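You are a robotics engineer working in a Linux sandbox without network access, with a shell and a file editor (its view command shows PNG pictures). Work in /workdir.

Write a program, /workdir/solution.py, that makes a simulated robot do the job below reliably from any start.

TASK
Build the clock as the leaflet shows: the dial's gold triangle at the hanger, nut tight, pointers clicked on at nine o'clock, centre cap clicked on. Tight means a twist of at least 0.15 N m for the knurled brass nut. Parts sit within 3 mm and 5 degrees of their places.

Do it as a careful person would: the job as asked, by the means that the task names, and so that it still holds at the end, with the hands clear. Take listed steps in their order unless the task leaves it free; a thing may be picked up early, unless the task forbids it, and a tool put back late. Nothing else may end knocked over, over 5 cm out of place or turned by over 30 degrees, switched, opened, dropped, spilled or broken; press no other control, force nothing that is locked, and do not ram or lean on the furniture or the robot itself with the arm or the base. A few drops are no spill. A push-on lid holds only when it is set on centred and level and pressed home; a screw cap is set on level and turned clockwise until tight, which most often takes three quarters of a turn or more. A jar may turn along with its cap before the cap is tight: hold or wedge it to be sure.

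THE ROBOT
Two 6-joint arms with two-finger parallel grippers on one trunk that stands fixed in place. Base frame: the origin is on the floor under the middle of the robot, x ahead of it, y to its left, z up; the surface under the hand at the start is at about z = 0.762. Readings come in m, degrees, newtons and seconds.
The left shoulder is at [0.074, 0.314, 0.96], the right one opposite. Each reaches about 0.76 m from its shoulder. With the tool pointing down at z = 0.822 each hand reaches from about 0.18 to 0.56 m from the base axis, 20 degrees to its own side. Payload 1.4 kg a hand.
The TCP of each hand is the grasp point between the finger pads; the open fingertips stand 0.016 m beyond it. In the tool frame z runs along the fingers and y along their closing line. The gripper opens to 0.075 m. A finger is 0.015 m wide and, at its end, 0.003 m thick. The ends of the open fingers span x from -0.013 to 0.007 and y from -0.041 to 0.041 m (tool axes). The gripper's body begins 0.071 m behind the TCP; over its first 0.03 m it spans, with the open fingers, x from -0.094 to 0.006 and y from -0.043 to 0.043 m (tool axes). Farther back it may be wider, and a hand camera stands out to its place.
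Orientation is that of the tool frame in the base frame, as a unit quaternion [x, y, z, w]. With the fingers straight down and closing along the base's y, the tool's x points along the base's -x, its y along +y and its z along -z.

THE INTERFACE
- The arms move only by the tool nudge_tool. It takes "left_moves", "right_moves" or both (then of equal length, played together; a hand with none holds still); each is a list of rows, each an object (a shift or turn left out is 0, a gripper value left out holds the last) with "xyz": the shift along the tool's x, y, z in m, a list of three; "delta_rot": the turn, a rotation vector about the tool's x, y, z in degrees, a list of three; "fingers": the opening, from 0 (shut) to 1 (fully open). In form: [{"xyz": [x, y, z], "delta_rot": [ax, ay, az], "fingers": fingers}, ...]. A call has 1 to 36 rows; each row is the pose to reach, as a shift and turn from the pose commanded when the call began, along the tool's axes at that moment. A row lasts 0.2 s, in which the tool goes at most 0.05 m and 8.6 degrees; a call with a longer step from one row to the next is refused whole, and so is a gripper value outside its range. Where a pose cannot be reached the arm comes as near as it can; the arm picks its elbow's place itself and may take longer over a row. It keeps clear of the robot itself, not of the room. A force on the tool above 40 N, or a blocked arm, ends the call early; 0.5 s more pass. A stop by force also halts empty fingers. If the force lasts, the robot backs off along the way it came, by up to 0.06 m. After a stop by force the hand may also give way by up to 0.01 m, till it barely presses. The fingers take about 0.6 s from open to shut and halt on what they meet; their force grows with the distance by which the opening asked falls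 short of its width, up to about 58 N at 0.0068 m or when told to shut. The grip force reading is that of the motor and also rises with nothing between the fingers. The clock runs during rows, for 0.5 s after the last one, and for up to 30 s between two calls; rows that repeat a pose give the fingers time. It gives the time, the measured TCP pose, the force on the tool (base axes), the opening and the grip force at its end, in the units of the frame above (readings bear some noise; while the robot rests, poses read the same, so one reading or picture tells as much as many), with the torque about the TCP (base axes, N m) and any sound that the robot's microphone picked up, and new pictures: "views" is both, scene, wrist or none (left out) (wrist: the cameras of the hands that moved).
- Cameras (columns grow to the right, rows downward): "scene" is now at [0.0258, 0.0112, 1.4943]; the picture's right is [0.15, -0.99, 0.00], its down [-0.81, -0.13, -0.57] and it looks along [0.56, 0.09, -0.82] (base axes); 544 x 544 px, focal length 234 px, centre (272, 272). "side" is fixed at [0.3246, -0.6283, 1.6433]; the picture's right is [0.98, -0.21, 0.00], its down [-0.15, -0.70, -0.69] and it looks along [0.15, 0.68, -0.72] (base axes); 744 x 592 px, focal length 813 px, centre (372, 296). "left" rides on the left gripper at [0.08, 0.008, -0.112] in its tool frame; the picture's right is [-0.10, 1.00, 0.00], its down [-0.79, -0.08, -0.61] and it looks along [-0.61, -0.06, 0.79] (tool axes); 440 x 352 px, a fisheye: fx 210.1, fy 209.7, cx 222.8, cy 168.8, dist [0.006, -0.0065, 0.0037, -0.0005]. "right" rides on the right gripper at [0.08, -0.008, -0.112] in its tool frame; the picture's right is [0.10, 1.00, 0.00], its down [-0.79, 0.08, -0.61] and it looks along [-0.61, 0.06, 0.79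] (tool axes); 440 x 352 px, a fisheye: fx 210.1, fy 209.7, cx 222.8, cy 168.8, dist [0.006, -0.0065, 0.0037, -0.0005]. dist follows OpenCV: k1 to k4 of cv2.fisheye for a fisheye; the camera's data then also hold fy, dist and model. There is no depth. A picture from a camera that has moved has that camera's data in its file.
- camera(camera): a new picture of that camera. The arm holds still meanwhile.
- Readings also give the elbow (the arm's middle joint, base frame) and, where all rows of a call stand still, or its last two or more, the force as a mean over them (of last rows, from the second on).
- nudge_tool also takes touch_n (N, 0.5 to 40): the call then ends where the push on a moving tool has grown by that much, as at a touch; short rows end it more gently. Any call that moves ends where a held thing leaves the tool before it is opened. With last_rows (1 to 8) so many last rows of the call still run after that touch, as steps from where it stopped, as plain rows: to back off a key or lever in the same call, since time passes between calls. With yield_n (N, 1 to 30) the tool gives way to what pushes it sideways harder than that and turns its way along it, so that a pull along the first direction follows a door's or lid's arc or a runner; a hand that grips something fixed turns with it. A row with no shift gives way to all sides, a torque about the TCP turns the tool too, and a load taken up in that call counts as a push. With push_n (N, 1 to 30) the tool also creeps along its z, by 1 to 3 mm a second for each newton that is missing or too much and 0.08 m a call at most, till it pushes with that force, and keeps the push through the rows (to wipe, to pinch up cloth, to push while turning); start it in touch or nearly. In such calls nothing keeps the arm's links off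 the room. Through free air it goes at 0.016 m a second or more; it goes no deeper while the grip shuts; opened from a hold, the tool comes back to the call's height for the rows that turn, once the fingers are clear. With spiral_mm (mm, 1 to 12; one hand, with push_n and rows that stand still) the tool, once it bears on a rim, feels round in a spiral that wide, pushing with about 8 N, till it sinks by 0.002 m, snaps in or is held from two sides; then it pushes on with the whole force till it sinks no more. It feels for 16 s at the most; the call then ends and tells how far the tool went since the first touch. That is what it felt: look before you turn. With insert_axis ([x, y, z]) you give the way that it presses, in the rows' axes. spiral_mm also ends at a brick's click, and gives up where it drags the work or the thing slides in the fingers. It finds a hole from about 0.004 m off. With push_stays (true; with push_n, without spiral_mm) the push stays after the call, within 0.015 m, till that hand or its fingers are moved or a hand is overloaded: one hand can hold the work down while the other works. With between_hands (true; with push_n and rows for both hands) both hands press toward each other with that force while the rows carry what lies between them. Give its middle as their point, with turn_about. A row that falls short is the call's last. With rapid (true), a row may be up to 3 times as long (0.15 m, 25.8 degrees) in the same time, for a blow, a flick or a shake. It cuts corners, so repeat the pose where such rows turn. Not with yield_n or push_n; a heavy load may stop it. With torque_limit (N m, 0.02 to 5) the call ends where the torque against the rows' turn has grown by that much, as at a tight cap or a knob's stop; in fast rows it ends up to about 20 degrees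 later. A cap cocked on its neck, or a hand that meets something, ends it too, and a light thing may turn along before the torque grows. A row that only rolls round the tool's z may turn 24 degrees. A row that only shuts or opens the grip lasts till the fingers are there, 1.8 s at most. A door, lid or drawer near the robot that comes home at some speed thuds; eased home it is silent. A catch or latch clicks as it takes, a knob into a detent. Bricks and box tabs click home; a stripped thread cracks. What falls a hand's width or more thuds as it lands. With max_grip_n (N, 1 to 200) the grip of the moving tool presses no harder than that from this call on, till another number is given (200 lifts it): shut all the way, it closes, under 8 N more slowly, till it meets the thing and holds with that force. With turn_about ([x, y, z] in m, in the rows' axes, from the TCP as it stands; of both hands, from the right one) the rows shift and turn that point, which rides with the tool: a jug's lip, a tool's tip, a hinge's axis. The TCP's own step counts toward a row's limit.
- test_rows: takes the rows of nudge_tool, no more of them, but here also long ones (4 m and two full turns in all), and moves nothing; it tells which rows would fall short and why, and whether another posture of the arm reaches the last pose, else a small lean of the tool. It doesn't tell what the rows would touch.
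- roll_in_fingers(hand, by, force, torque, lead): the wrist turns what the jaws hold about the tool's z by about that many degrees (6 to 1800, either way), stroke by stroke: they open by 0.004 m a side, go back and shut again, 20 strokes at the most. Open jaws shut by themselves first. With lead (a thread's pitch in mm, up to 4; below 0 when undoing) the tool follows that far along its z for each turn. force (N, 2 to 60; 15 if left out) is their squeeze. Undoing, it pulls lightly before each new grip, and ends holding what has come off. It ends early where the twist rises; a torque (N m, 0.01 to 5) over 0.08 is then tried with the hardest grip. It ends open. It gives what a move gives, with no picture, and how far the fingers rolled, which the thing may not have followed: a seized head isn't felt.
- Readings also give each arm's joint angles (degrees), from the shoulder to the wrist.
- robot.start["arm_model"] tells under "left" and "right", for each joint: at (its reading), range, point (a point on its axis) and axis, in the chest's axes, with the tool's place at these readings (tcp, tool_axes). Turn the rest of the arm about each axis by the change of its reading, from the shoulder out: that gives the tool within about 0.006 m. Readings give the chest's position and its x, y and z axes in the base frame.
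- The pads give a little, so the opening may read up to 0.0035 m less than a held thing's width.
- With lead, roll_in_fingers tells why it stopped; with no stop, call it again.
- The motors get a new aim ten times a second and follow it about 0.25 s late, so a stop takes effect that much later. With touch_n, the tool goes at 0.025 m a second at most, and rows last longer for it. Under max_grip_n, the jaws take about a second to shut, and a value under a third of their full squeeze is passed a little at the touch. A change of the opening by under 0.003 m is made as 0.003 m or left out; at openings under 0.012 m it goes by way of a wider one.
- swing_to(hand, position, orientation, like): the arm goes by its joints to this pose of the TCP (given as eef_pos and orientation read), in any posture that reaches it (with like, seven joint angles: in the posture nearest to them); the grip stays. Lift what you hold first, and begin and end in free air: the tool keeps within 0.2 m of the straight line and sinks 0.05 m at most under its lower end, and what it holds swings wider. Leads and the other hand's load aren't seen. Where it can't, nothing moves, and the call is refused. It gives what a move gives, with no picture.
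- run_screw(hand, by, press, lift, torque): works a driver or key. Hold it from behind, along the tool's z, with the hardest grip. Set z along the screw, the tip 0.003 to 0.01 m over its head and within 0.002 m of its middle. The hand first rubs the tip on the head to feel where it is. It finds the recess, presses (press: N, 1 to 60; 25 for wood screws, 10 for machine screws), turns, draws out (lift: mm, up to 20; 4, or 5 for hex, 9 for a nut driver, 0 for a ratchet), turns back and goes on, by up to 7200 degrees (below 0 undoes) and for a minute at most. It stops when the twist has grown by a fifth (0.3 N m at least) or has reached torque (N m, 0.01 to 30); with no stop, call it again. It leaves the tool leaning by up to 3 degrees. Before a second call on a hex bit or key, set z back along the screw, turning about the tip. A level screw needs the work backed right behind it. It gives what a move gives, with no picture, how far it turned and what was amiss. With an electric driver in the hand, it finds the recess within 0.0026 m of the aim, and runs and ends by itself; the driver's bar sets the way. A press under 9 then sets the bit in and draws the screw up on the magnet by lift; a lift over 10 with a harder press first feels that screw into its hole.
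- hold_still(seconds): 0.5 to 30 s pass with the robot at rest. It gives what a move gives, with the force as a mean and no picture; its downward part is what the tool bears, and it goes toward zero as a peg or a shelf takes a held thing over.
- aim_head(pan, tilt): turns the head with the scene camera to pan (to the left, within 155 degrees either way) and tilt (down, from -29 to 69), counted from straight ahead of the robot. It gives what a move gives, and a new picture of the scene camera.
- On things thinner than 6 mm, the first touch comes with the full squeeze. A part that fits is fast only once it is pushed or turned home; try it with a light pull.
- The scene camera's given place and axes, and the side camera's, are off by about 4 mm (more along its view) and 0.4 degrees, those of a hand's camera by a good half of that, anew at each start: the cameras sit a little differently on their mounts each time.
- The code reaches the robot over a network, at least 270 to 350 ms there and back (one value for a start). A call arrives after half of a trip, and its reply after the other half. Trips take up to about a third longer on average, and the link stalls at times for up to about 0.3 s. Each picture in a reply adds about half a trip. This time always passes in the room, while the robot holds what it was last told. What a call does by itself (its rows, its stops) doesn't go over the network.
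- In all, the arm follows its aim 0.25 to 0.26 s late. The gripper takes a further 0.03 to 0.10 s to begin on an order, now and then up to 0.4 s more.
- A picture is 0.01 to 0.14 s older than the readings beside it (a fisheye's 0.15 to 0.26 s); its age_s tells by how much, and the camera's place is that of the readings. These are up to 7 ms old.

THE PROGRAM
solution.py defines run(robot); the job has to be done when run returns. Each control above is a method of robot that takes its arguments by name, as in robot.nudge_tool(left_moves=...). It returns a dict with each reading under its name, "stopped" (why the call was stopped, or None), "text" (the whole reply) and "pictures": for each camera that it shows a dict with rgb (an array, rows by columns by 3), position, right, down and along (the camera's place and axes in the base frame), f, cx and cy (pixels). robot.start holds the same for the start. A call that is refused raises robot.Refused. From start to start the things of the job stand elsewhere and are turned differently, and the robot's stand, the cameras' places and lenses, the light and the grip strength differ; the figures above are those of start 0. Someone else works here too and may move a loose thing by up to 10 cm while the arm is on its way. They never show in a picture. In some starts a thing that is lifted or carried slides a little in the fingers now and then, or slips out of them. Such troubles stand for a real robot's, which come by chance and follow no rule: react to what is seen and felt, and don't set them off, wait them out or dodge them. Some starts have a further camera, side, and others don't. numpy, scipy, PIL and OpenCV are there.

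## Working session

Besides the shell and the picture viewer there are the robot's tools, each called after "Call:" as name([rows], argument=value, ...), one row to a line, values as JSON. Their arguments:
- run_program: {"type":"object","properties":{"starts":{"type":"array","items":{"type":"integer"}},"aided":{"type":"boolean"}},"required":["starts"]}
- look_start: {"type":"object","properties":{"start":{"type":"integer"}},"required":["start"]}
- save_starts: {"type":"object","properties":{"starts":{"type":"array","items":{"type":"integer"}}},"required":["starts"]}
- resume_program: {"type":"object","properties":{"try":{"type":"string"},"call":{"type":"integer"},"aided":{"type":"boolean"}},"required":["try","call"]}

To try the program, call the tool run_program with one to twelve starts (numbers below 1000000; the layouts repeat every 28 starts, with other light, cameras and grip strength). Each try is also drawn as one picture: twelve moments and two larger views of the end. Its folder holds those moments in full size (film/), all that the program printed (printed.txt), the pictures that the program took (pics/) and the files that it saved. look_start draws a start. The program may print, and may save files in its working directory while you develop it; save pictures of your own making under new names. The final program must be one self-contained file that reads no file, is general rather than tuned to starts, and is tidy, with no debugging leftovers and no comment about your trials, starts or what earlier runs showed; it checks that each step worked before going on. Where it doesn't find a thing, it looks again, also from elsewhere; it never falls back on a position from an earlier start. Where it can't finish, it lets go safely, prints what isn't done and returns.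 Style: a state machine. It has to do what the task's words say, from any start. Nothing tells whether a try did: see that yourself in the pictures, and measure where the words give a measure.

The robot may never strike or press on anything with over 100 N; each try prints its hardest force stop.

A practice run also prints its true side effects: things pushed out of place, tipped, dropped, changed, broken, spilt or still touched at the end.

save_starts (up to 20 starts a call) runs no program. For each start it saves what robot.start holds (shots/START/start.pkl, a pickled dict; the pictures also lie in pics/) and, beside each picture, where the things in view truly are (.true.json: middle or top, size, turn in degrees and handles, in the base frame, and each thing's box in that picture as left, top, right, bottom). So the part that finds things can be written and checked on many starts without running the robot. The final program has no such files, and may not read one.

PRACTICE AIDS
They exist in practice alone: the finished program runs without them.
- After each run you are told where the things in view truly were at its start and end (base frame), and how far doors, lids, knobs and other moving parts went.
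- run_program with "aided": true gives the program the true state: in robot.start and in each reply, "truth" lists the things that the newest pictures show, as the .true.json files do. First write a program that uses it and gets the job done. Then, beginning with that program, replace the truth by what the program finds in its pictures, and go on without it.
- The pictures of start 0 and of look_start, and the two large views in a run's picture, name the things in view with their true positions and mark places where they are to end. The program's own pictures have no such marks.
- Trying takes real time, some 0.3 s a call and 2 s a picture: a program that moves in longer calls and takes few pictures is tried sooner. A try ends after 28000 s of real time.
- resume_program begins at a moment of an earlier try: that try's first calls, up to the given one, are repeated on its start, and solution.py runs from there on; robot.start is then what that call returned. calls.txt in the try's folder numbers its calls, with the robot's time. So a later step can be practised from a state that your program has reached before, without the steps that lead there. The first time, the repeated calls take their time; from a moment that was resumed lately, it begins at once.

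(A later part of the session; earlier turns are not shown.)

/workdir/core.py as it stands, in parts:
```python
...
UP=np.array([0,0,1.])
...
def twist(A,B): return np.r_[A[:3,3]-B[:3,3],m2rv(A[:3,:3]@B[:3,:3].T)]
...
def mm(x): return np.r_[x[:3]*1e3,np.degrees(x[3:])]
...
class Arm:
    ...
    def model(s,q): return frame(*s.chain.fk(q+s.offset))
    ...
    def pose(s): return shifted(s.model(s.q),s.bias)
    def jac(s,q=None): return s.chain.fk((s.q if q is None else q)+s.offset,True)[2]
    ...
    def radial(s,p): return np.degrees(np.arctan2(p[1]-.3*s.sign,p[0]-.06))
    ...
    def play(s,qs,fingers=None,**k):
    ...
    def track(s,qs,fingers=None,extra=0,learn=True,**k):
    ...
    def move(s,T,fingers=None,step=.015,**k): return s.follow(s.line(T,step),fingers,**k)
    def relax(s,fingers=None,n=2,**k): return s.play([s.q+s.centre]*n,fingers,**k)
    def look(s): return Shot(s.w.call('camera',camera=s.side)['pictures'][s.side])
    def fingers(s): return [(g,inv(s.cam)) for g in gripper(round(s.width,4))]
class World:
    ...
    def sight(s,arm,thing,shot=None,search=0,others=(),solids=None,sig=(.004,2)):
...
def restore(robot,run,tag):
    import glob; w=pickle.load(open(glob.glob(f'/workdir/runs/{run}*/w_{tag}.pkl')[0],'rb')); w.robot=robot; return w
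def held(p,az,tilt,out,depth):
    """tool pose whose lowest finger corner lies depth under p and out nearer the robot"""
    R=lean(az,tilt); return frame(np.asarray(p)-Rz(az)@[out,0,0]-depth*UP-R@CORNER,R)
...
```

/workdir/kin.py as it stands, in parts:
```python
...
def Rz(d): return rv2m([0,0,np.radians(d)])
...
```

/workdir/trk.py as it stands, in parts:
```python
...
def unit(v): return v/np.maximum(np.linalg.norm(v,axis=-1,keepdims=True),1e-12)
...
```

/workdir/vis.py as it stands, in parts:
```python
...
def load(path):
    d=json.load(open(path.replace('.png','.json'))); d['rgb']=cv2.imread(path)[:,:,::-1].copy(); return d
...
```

View /workdir/runs/014_start3/film.png

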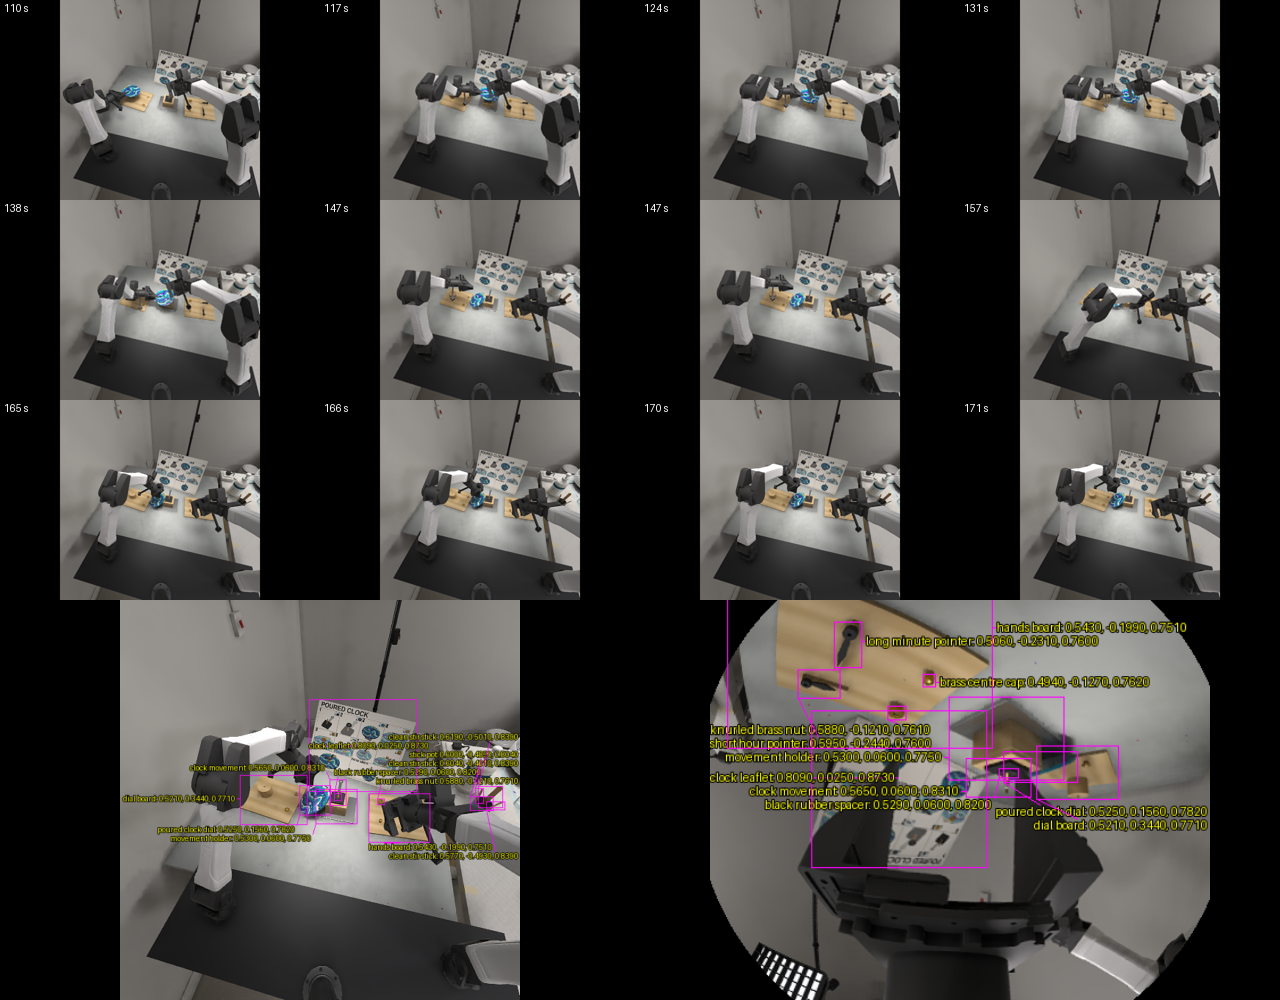

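```bash
cd /workdir; paste <(sed -n '44,50p;64,90p' runs/013_start3/calls.txt) <(sed -n '44,50p;64,90p' runs/014_start3/calls.txt); tail -3 runs/012_start3/calls.txt
```

```text
44 70.0 s nudge_tool	44 70.0 s nudge_tool
45 70.3 s camera	45 70.3 s camera
46 72.2 s nudge_tool	46 72.2 s nudge_tool
47 74.9 s nudge_tool	47 74.9 s nudge_tool
48 78.7 s nudge_tool	48 78.7 s nudge_tool
49 79.1 s camera	49 79.1 s camera
50 83.0 s nudge_tool	50 83.0 s nudge_tool
64 105.7 s nudge_tool	64 105.7 s nudge_tool
65 107.4 s nudge_tool	65 107.4 s nudge_tool
66 110.2 s nudge_tool	66 110.2 s nudge_tool
67 112.5 s nudge_tool	67 112.5 s nudge_tool
68 116.5 s nudge_tool	68 116.5 s nudge_tool
69 117.2 s camera	69 117.2 s camera
70 119.3 s nudge_tool	70 119.3 s nudge_tool
71 119.7 s camera	71 119.7 s camera
72 121.3 s nudge_tool	72 121.3 s nudge_tool
73 121.7 s camera	73 121.7 s camera
74 123.6 s nudge_tool	74 123.6 s nudge_tool
75 123.9 s camera	75 123.9 s camera
76 126.0 s nudge_tool	76 126.0 s nudge_tool
77 126.3 s camera	77 126.3 s camera
78 128.6 s nudge_tool	78 128.6 s nudge_tool
79 129.0 s camera	79 129.0 s camera
80 130.9 s nudge_tool	80 130.9 s nudge_tool
81 131.2 s camera	81 131.2 s camera
82 133.1 s nudge_tool	82 133.1 s nudge_tool
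83 135.1 s nudge_tool	83 135.1 s nudge_tool
84 138.4 s nudge_tool	84 138.4 s nudge_tool
85 141.0 s nudge_tool	85 141.1 s nudge_tool
86 141.4 s camera	86 141.5 s camera
	87 142.0 s camera
	88 144.8 s nudge_tool
	89 146.7 s nudge_tool
	90 152.1 s nudge_tool
65 107.4 s nudge_tool
66 110.2 s nudge_tool
67 112.5 s nudge_tool
```

```bash
cd /workdir
cp solution.py e_rub.py
cat > solution.py <<'EOF'
import sys; sys.path.insert(0,'/workdir')
from core import *
def run(robot):
    w=restore(robot,'009','seen'); L,R=w.arms; w.verbose=False
    H=w.things['holder']; S=H.T[:3,3]; log=[]
    T=held(S+.055*UP,L.radial(S),30,0,0); L.move(T); w.sight(L,H)
    def rec(tag,want):
        sh=L.look(); T,i=fit(sh,H.solids,inv(L.pose@L.cam)@H.T,L.fingers(),sig=(.006,2),pivot=inv(L.cam)[:3,3])
        log.append(dict(tag=tag,want=want,q=L.q.copy(),c=L.command.copy(),E=H.T@inv(L.cam@T),J=L.jac(),M=L.model(L.q)))
    rec('s',np.zeros(6))
    for j,steps in((0,[.3,.2,.2,-.2,-.2,-.2,-.2,.2,.2,.2]),(4,[.6,.2,.1,.1,-.2,-.2,-.1,-.1,.2,.2]),(3,[.6,.2,.1,.1,-.2,-.2,-.1,-.1,.2,.2]),(1,[-.6,-.3,.3,.3,.3,-.3,-.3,.3]),(2,[-.6,-.3,.3,.3,.3,-.3,-.3,.3])):
        for d in steps:
            dq=np.eye(6)[j]*d; L.track([L.q+dq]); rec(j,dq)
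    pickle.dump(log,open('log.pkl','wb'))
EOF
cat > t10.py <<'EOF'
from core import *
import sys
np.set_printoptions(precision=2)
log=pickle.load(open(sys.argv[1]+'/log.pkl','rb'))
for a,b in zip(log,log[1:]):
    t=twist(b['E'],a['E']); m=twist(b['M'],a['M']); R=Rz(27)
    print(b['tag'],'%5.2f'%b['want'].sum(),'read',b['q']-a['q'],'c-q',b['c']-b['q'],'seen mm',R@t[:3]*1e3,'seen-read',R@(t-m)[:3]*1e3)
EOF
```

```text
(no output)
```

Call:
resume_program(try="009_start3", call=16, aided=true)

```text
start 3: the program ran to its end; ended at 128 s after 95 calls; force stops 0; side effects: none; picture: runs/015_start3/film.png
truly, at the start (base frame, m): black rubber spacer middle [0.559, 0.249, 0.759], turned -98.0 degrees; poured clock dial middle [0.537, 0.383, 0.797], turned -28.0 degrees; brass washer middle [0.465, 0.262, 0.758], turned -98.0 degrees; knurled brass nut middle [0.588, -0.121, 0.761], turned -87.0 degrees; short hour pointer middle [0.595, -0.244, 0.76], turned -87.0 degrees; long minute pointer middle [0.506, -0.231, 0.76], turned -87.0 degrees; brass centre cap middle [0.494, -0.127, 0.762], turned -87.0 degrees; gold bottle lid middle [0.293, -0.601, 0.778], turned to 0.0 degrees (shut 0.0, open 150.0); gold bottle cap middle [0.293, -0.611, 0.778], turned 2.0 degrees; berry bottle lid middle [0.193, -0.605, 0.778], turned to 0.0 degrees (shut 0.0, open 150.0); berry bottle cap middle [0.194, -0.615, 0.778], turned 6.0 degrees; copper jar cap middle [0.14, -0.614, 0.787], turned 2.0 degrees; gold paint bottle middle [0.295, -0.655, 0.778], turned 2.0 degrees; berry paint bottle middle [0.199, -0.658, 0.778], turned 6.0 degrees; violet bottle lid middle [0.089, -0.605, 0.778], turned to 0.0 degrees (shut 0.0, open 150.0); violet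 bottle cap middle [0.09, -0.615, 0.778], turned 4.0 degrees
truly, at the end (base frame, m): black rubber spacer middle [0.559, 0.249, 0.759], turned -98.0 degrees; poured clock dial middle [0.537, 0.383, 0.797], turned -28.0 degrees; brass washer middle [0.465, 0.262, 0.758], turned -98.0 degrees; knurled brass nut middle [0.588, -0.121, 0.761], turned -87.0 degrees; short hour pointer middle [0.595, -0.244, 0.76], turned -87.0 degrees; long minute pointer middle [0.506, -0.231, 0.76], turned -87.0 degrees; brass centre cap middle [0.494, -0.127, 0.762], turned -87.0 degrees; clock movement middle [0.565, 0.06, 0.831], turned -90.0 degrees; movement holder middle [0.53, 0.06, 0.775], turned -90.0 degrees; clock leaflet middle [0.809, 0.025, 0.873], turned -102.0 degrees; hands board middle [0.543, -0.199, 0.751], turned -87.0 degrees; dial board middle [0.522, 0.345, 0.771], turned -98.0 degrees; clean stir stick middle [0.577, -0.493, 0.839], turned -69.0 degrees; clean stir stick middle [0.604, -0.461, 0.839], turned 171.0 degrees; gold bottle lid middle [0.293, -0.601, 0.778], turned to 0.0 degrees (shut 0.0, open 150.0); stick pot middle [0.6, -0.485, 0.804], turned 0.0 degrees
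truly, parts that move: gold bottle lid turns from 0 (shut) to 150 (open) degrees: 0 at the start, 0 to 0 on the way, 0 at the end; berry bottle lid turns from 0 (shut) to 150 (open) degrees: 0 at the start, 0 to 0 on the way, 0 at the end; violet bottle lid turns from 0 (shut) to 150 (open) degrees: 0 at the start, 0 to 0 on the way, 0 at the end
  sight 18 l holder 0.95 0.26 n273 jump [-0.2 -2.2 -0.4  0.2  0.1  0.1]
```

```bash
cd /workdir; python3 t10.py runs/015_start3
```

```text
0  0.30 read [ 0.33 -0.1   0.15 -0.15  0.09  0.  ] c-q [ 0.35 -1.55  0.55 -0.88  0.71 -0.44] seen mm [0.09 0.19 0.2 ] seen-read [ 0.02  3.02 -0.1 ]
0  0.20 read [ 0.02 -0.01 -0.    0.   -0.01  0.  ] c-q [ 0.55 -1.54  0.55 -0.88  0.71 -0.44] seen mm [-0.17 -0.21  0.09] seen-read [-0.18 -0.01  0.01]
0  0.20 read [ 0.24  0.    0.    0.   -0.01  0.  ] c-q [ 0.44 -1.54  0.55 -0.88  0.72 -0.45] seen mm [-0.06 -1.92  0.09] seen-read [-0.05  0.31  0.09]
0 -0.20 read [-0.34  0.05 -0.13  0.05  0.02 -0.  ] c-q [-0.27 -1.59  0.68 -0.93  0.71 -0.44] seen mm [ 0.09 -0.04  0.26] seen-read [-0.25 -3.3   0.05]
0 -0.20 read [-0.08 -0.06  0.07 -0.09  0.09  0.  ] c-q [-0.45 -1.53  0.6  -0.83  0.62 -0.45] seen mm [-0.11  0.92  0.1 ] seen-read [-0.23 -0.06 -0.15]
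0 -0.20 read [-0.02 -0.01  0.    0.01  0.   -0.  ] c-q [-0.51 -1.52  0.6  -0.85  0.61 -0.44] seen mm [0.08 0.16 0.04] seen-read [ 0.14 -0.01 -0.03]
0 -0.20 read [-0.16 -0.04  0.04  0.01 -0.01  0.  ] c-q [-0.47 -1.48  0.56 -0.85  0.62 -0.45] seen mm [-0.17  1.33  0.11] seen-read [-0.04 -0.13 -0.06]
0  0.20 read [ 0.3  -0.08  0.17 -0.04 -0.1  -0.  ] c-q [ 0.38 -1.4   0.39 -0.81  0.72 -0.45] seen mm [-0.02  0.14  0.02] seen-read [0.51 3.18 0.23]
0  0.20 read [ 0.13 -0.03  0.04 -0.04  0.02 -0.01] c-q [ 0.49 -1.37  0.34 -0.77  0.7  -0.44] seen mm [-0.01 -1.05  0.09] seen-read [-0.    0.04  0.04]
0  0.20 read [ 0.06 -0.01 -0.    0.    0.08  0.01] c-q [ 0.55 -1.36  0.35 -0.78  0.62 -0.45] seen mm [ 0.03 -0.46  0.07] seen-read [ 0.02 -0.08 -0.03]
4  0.60 read [ 0.02  0.01 -0.01 -0.01  0.63 -0.01] c-q [ 0.4  -1.36  0.36 -0.76  0.83 -0.44] seen mm [-0.12  1.72  0.03] seen-read [-0.2   0.08 -0.02]
4  0.20 read [ 0.01 -0.04  0.02 -0.01  0.1   0.  ] c-q [ 0.38 -1.33  0.33 -0.75  0.94 -0.44] seen mm [-0.09 -0.11  0.24] seen-read [-0.07 -0.26  0.03]
4  0.10 read [ 0.02 -0.04  0.06 -0.02 -0.01  0.  ] c-q [ 0.36 -1.29  0.27 -0.73  0.95 -0.44] seen mm [ 0.09 -0.27  0.15] seen-read [ 0.23 -0.03  0.1 ]
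4  0.10 read [ 0.01 -0.01  0.    0.01 -0.    0.  ] c-q [ 0.35 -1.28  0.27 -0.74  0.94 -0.44] seen mm [-0.08  0.04  0.15] seen-read [-0.06  0.16  0.07]
4 -0.20 read [ 0.03 -0.03  0.01  0.02 -0.31  0.  ] c-q [ 0.32 -1.25  0.26 -0.77 -0.7  -0.45] seen mm [-0.09 -0.24  0.06] seen-read [ 0.    0.93 -0.12]
4 -0.20 read [ 0.02  0.03 -0.1   0.09 -0.01  0.  ] c-q [ 0.29 -1.27  0.37 -0.85 -0.94 -0.45] seen mm [ 0.08 -0.04  0.2 ] seen-read [-0.01  0.21 -0.04]
4 -0.10 read [ 0.03 -0.06  0.09 -0.08  0.02 -0.01] c-q [ 0.26 -1.21  0.28 -0.77 -0.98 -0.44] seen mm [ 0.21 -0.35  0.14] seen-read [ 0.2  -0.13  0.01]
4 -0.10 read [ 0.01  0.02 -0.06  0.03 -0.   -0.1 ] c-q [ 0.25 -1.23  0.34 -0.8  -0.96 -0.34] seen mm [-0.06 -0.16  0.16] seen-read [-0.18 -0.09  0.04]
4  0.20 read [-0.04 -0.06  0.1  -0.12  0.21  0.1 ] c-q [ 0.29 -1.17  0.24 -0.68  0.83 -0.44] seen mm [ 0.01 -0.21 -0.01] seen-read [-0.09 -1.15 -0.12]
4  0.20 read [ 0.04 -0.05  0.06 -0.01  0.39  0.  ] c-q [ 0.25 -1.13  0.17 -0.66  0.65 -0.44] seen mm [-0.19  1.    0.33] seen-read [-0.02  0.24  0.21]
3  0.60 read [-0.02 -0.07  0.1   0.58  0.01 -0.1 ] c-q [ 0.27 -1.06  0.08  2.02  0.65 -0.34] seen mm [-2.29 -0.16 -0.9 ] seen-read [ 0.42 -0.44 -0.17]
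3  0.20 read [ 0.03  0.08 -0.12  1.19  0.09  0.  ] c-q [ 0.24 -1.14  0.2   1.02  0.56 -0.34] seen mm [-4.54 -0.09 -1.36] seen-read [-0.18 -0.15  0.25]
3  0.10 read [ 0.02 -0.07  0.04  0.43 -0.01 -0.1 ] c-q [ 0.22 -1.07  0.16  1.09  0.56 -0.25] seen mm [-1.71  0.02 -0.54] seen-read [ 0.13  0.13 -0.36]
3  0.10 read [ 0.   -0.01  0.    0.01 -0.    0.  ] c-q [ 0.22 -1.06  0.15  1.31  0.56 -0.25] seen mm [-0.08 -0.11  0.3 ] seen-read [-0.03 -0.07  0.22]
3 -0.20 read [-0.02  0.   -0.03 -0.04 -0.09  0.1 ] c-q [ 0.24 -1.06  0.19 -1.26  0.66 -0.34] seen mm [0.15 0.   0.  ] seen-read [-0.15  0.17 -0.21]
3 -0.20 read [ 0.   -0.   -0.01 -0.01 -0.    0.  ] c-q [ 0.23 -1.06  0.2  -1.38  0.66 -0.34] seen mm [-0.03 -0.05  0.23] seen-read [-0.13 -0.01  0.12]
3 -0.10 read [ 0.03  0.   -0.05  0.05  0.09  0.  ] c-q [ 0.2  -1.06  0.25 -1.45  0.57 -0.35] seen mm [ 0.19 -0.09  0.13] seen-read [ 0.14 -0.08 -0.07]
3 -0.10 read [-0.01 -0.06  0.1  -0.17  0.   -0.  ] c-q [ 0.21 -1.01  0.15 -1.24  0.57 -0.35] seen mm [ 0.24 -0.    0.17] seen-read [-0.03 -0.07  0.03]
3  0.20 read [ 0.   -0.04  0.02  0.19  0.   -0.1 ] c-q [ 0.21 -0.97  0.12  1.23  0.57 -0.25] seen mm [-0.47  0.02  0.03] seen-read [ 0.37 -0.05  0.09]
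3  0.20 read [ 0.03 -0.03  0.06 -0.03  0.02 -0.01] c-q [ 0.18 -0.94  0.06  1.45  0.54 -0.24] seen mm [-0.22  0.01 -0.  ] seen-read [-0.1   0.23  0.03]
1 -0.60 read [ 0.02 -0.02 -0.02  0.59 -0.01  0.1 ] c-q [ 0.16 -2.23  0.09  0.77  0.55 -0.34] seen mm [-2.02 -0.26 -0.4 ] seen-read [ 0.24  0.01 -0.01]
1 -0.30 read [ 0.01 -0.04  0.    0.07 -0.    0.  ] c-q [ 0.15 -2.26  0.08  0.7   0.55 -0.34] seen mm [-0.43 -0.22  0.34] seen-read [-0.16 -0.15  0.07]
1  0.30 read [ 0.05  0.18 -0.11  0.1   0.08  0.  ] c-q [ 0.1   2.02  0.19  0.6   0.47 -0.35] seen mm [-0.17  0.01 -0.36] seen-read [-0.03  0.26  0.69]
1  0.30 read [-0.05  0.48 -0.09  0.12  0.02 -0.  ] c-q [ 0.15  1.71  0.29  0.48  0.45 -0.34] seen mm [-0.81  0.   -4.04] seen-read [-0.1  -0.54 -0.22]
1  0.30 read [ 0.03  0.44  0.01 -0.01 -0.01 -0.1 ] c-q [ 0.12  1.64  0.27  0.49  0.46 -0.25] seen mm [-0.59 -0.14 -3.98] seen-read [ 0.05  0.04 -0.07]
1 -0.30 read [-0.01 -0.2   0.23 -0.17 -0.1   0.1 ] c-q [ 0.13 -2.26  0.04  0.65  0.56 -0.35] seen mm [-0.15 -0.1  -0.06] seen-read [-0.03  0.21 -0.73]
1 -0.30 read [-0.01 -0.03 -0.02 -0.01  0.   -0.  ] c-q [ 0.14 -2.43  0.06  0.66  0.56 -0.34] seen mm [-0.05 -0.04  0.45] seen-read [-0.22 -0.12  0.07]
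1  0.30 read [ 0.08  0.16 -0.01  0.21  0.21 -0.1 ] c-q [ 0.06  1.83  0.07  0.45  0.35 -0.24] seen mm [-0.66 -0.12 -1.06] seen-read [ 0.39 -0.11  0.52]
2 -0.60 read [-0.03  0.41 -1.19  0.11 -0.09  0.1 ] c-q [ 0.09  1.29 -1.17  0.35  0.44 -0.34] seen mm [3.87 0.04 2.89] seen-read [-0.73  0.16  0.06]
2 -0.30 read [ 0.04  0.21 -0.72 -0.03 -0.01  0.  ] c-q [ 0.05  1.08 -0.98  0.38  0.45 -0.34] seen mm [ 3.08 -0.06  2.11] seen-read [-0.14  0.35 -0.1 ]
2  0.30 read [-0.05 -0.05  0.13  0.01  0.08 -0.1 ] c-q [ 0.1   1.13  0.86  0.37  0.37 -0.25] seen mm [ 0.   -0.11  0.09] seen-read [ 0.57 -0.91  0.34]
2  0.30 read [ 0.05 -0.05  0.67 -0.11  0.01 -0.  ] c-q [ 0.05  1.18  0.43  0.48  0.35 -0.24] seen mm [-2.41 -0.07 -3.12] seen-read [ 0.19  0.33 -0.02]
2  0.30 read [-0.01  0.03  0.03  0.02  0.   -0.  ] c-q [ 0.06  1.16  0.85  0.46  0.35 -0.24] seen mm [-0.08  0.03 -0.42] seen-read [ 0.14 -0.06 -0.03]
2 -0.30 read [-0.07  0.15 -0.31  0.16 -0.11  0.1 ] c-q [ 0.13  1.01 -1.14  0.3   0.46 -0.34] seen mm [-0.03 -0.08 -0.07] seen-read [-0.61 -0.33 -0.25]
2 -0.30 read [ 0.07 -0.   -0.17 -0.07  0.01 -0.  ] c-q [ 0.07  1.01 -1.28  0.37  0.45 -0.34] seen mm [ 1.01 -0.03  1.05] seen-read [-0.09  0.55 -0.  ]
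2  0.30 read [ 0.02 -0.06  0.16 -0.01  0.09 -0.1 ] c-q [ 0.05  1.07  0.88  0.38  0.35 -0.24] seen mm [-0.17  0.01 -0.11] seen-read [ 0.47 -0.16  0.27]
```

```bash
cd /workdir
cat > solution.py <<'EOF'
import sys; sys.path.insert(0,'/workdir')
from core import *
def run(robot):
    w=restore(robot,'009','seen'); L,R=w.arms; w.verbose=False
    H=w.things['holder']; S=H.T[:3,3]; np.set_printoptions(precision=2)
    T=held(S+.085*UP-[.03,0,0],L.radial(S),30,0,0); L.move(T); L.relax()
    band=np.array([.5,1.9,1.,1.4,.95,.9])
    for j in (0,4,3,1,2):
        e=np.eye(6)[j]; base=L.q.copy(); lever=L.jac()[:3,j]; 
        for s in (-1,1):
            L.play([base+e*(L.q[j]-base[j]+s*band[j]*.4)]*2)
            for A in (1.0,1.2,1.4,1.7,2.0):
                out=[]
                for rep in range(3):
                    p0=L.reading[:3,3].copy(); c=base+e*(L.q[j]-base[j])
                    L.play([c+e*s*band[j]*A,c+e*s*band[j]*.4])
                    d=L.reading[:3,3]-p0; out.append(d@unit(lever)*1e3)
                print(j,s,A,np.array(out),end=' | ')
            print()
EOF
```

```text
(no output)
```

Call:
resume_program(try="009_start3", call=16)

```text
start 3: the program ran to its end; ended at 240 s after 162 calls; force stops 0; side effects: none; picture: runs/016_start3/film.png
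truly, at the start (base frame, m): black rubber spacer middle [0.559, 0.249, 0.759], turned -98.0 degrees; poured clock dial middle [0.537, 0.383, 0.797], turned -28.0 degrees; brass washer middle [0.465, 0.262, 0.758], turned -98.0 degrees; knurled brass nut middle [0.588, -0.121, 0.761], turned -87.0 degrees; short hour pointer middle [0.595, -0.244, 0.76], turned -87.0 degrees; long minute pointer middle [0.506, -0.231, 0.76], turned -87.0 degrees; brass centre cap middle [0.494, -0.127, 0.762], turned -87.0 degrees; gold bottle lid middle [0.293, -0.601, 0.778], turned to 0.0 degrees (shut 0.0, open 150.0); gold bottle cap middle [0.293, -0.611, 0.778], turned 2.0 degrees; berry bottle lid middle [0.193, -0.605, 0.778], turned to 0.0 degrees (shut 0.0, open 150.0); berry bottle cap middle [0.194, -0.615, 0.778], turned 6.0 degrees; copper jar cap middle [0.14, -0.614, 0.787], turned 2.0 degrees; gold paint bottle middle [0.295, -0.655, 0.778], turned 2.0 degrees; berry paint bottle middle [0.199, -0.658, 0.778], turned 6.0 degrees; violet bottle lid middle [0.089, -0.605, 0.778], turned to 0.0 degrees (shut 0.0, open 150.0); violet bottle cap middle [0.09, -0.615, 0.778], turned 4.0 degrees
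truly, at the end (base frame, m): black rubber spacer middle [0.559, 0.249, 0.759], turned -98.0 degrees; poured clock dial middle [0.537, 0.383, 0.797], turned -28.0 degrees; brass washer middle [0.465, 0.262, 0.758], turned -98.0 degrees; knurled brass nut middle [0.588, -0.121, 0.761], turned -87.0 degrees; short hour pointer middle [0.595, -0.244, 0.76], turned -87.0 degrees; long minute pointer middle [0.506, -0.231, 0.76], turned -87.0 degrees; brass centre cap middle [0.494, -0.127, 0.762], turned -87.0 degrees; clock movement middle [0.565, 0.06, 0.831], turned -90.0 degrees; movement holder middle [0.53, 0.06, 0.775], turned -90.0 degrees; hands board middle [0.543, -0.199, 0.751], turned -87.0 degrees; dial board middle [0.522, 0.345, 0.771], turned -98.0 degrees; clock leaflet middle [0.809, 0.025, 0.873], turned -102.0 degrees; clean stir stick middle [0.577, -0.493, 0.839], turned -69.0 degrees; clean stir stick middle [0.604, -0.461, 0.839], turned 171.0 degrees; gold bottle lid middle [0.293, -0.601, 0.778], turned to 0.0 degrees (shut 0.0, open 150.0); stick pot middle [0.6, -0.485, 0.804], turned 0.0 degrees
truly, parts that move: gold bottle lid turns from 0 (shut) to 150 (open) degrees: 0 at the start, 0 to 0 on the way, 0 at the end; berry bottle lid turns from 0 (shut) to 150 (open) degrees: 0 at the start, 0 to 0 on the way, 0 at the end; violet bottle lid turns from 0 (shut) to 150 (open) degrees: 0 at the start, 0 to 0 on the way, 0 at the end
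0 -1 1.0 [-0.31 -0.14  0.  ] | 0 -1 1.2 [-0.14 -0.18 -0.31] | 0 -1 1.4 [-0.32 -0.54 -0.76] | 0 -1 1.7 [-1.52 -1.29 -0.31] | 0 -1 2.0 [-1.75 -0.89 -1.43] | 
0 1 1.0 [0.54 0.31 0.  ] | 0 1 1.2 [0.14 0.36 0.  ] | 0 1 1.4 [0.14 0.01 0.09] | 0 1 1.7 [0.49 0.35 0.63] | 0 1 2.0 [1.66 1.65 2.1 ] | 
4 -1 1.0 [ 0.31 -0.45  0.26] | 4 -1 1.2 [ 0.09  0.09 -0.31] | 4 -1 1.4 [ 0.36 -0.54 -0.49] | 4 -1 1.7 [-0.32 -0.22 -0.31] | 4 -1 2.0 [-0.36 -0.22 -0.85] | 
4 1 1.0 [-0.    0.49 -0.18] | 4 1 1.2 [ 0.18 -0.67  0.31] | 4 1 1.4 [ 0.22 -0.36  0.18] | 4 1 1.7 [0.98 0.14 0.89] | 4 1 2.0 [1.75 0.81 0.99] | 
3 -1 1.0 [ 0.04 -0.89  0.08] | 3 -1 1.2 [-0.74 -0.16 -0.41] | 3 -1 1.4 [-0.99 -1.25 -0.74] | 3 -1 1.7 [-1.39 -1.31 -1.55] | 3 -1 2.0 [-2.57 -2.15 -1.58] | 
3 1 1.0 [ 0.01 -0.01  0.01] | 3 1 1.2 [-0.01  0.05  0.26] | 3 1 1.4 [0.16 0.24 0.26] | 3 1 1.7 [1.32 0.89 0.58] | 3 1 2.0 [0.49 1.71 1.32] | 
1 -1 1.0 [-0.1  -0.01 -0.1 ] | 1 -1 1.2 [-0.09 -0.39 -0.  ] | 1 -1 1.4 [-0.1 -0.1 -0.1] | 1 -1 1.7 [-1.54 -0.6  -0.49] | 1 -1 2.0 [-8.13 -4.51 -3.6 ] | 
1 1 1.0 [ 0.2  0.3 -0. ] | 1 1 1.2 [1.5  0.61 0.1 ] | 1 1 1.4 [1.22 1.89 1.6 ] | 1 1 1.7 [7.83 6.43 7.84] | 1 1 2.0 [11.36  5.89  9.07] | 
2 -1 1.0 [-0.08 -0.1  -0.  ] | 2 -1 1.2 [-0.03  0.03 -0.16] | 2 -1 1.4 [-0.04 -0.1  -0.06] | 2 -1 1.7 [-0.02 -0.03 -0.06] | 2 -1 2.0 [-0.44  0.04 -0.06] | 
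2 1 1.0 [ 0.08  0.06 -0.03] | 2 1 1.2 [0.41 0.08 0.23] | 2 1 1.4 [ 0.22 -0.02  0.13] | 2 1 1.7 [0.63 2.13 1.12] | 2 1 2.0 [6.55 5.51 2.65] |
```

```bash
cd /workdir; ls; wc -l *.py
```

```text
__pycache__
bundle.py
core.py
e_rub.py
ex.py
kin.py
models.py
mont.py
pics
reach.py
reach2.py
runs
shots
solution.py
start0
t1.py
t10.py
t2.py
t3.py
t4.py
t5.py
t6.py
t7.py
t8.py
t9.py
trk.py
v
vis.py
   39 bundle.py
  197 core.py
   22 e_rub.py
   37 ex.py
   37 kin.py
   41 models.py
   17 mont.py
   16 reach.py
   19 reach2.py
   19 solution.py
   34 t1.py
    7 t10.py
   30 t2.py
   19 t3.py
   19 t4.py
   29 t5.py
   25 t6.py
   12 t7.py
   12 t8.py
   12 t9.py
  144 trk.py
   28 vis.py
  815 total
```

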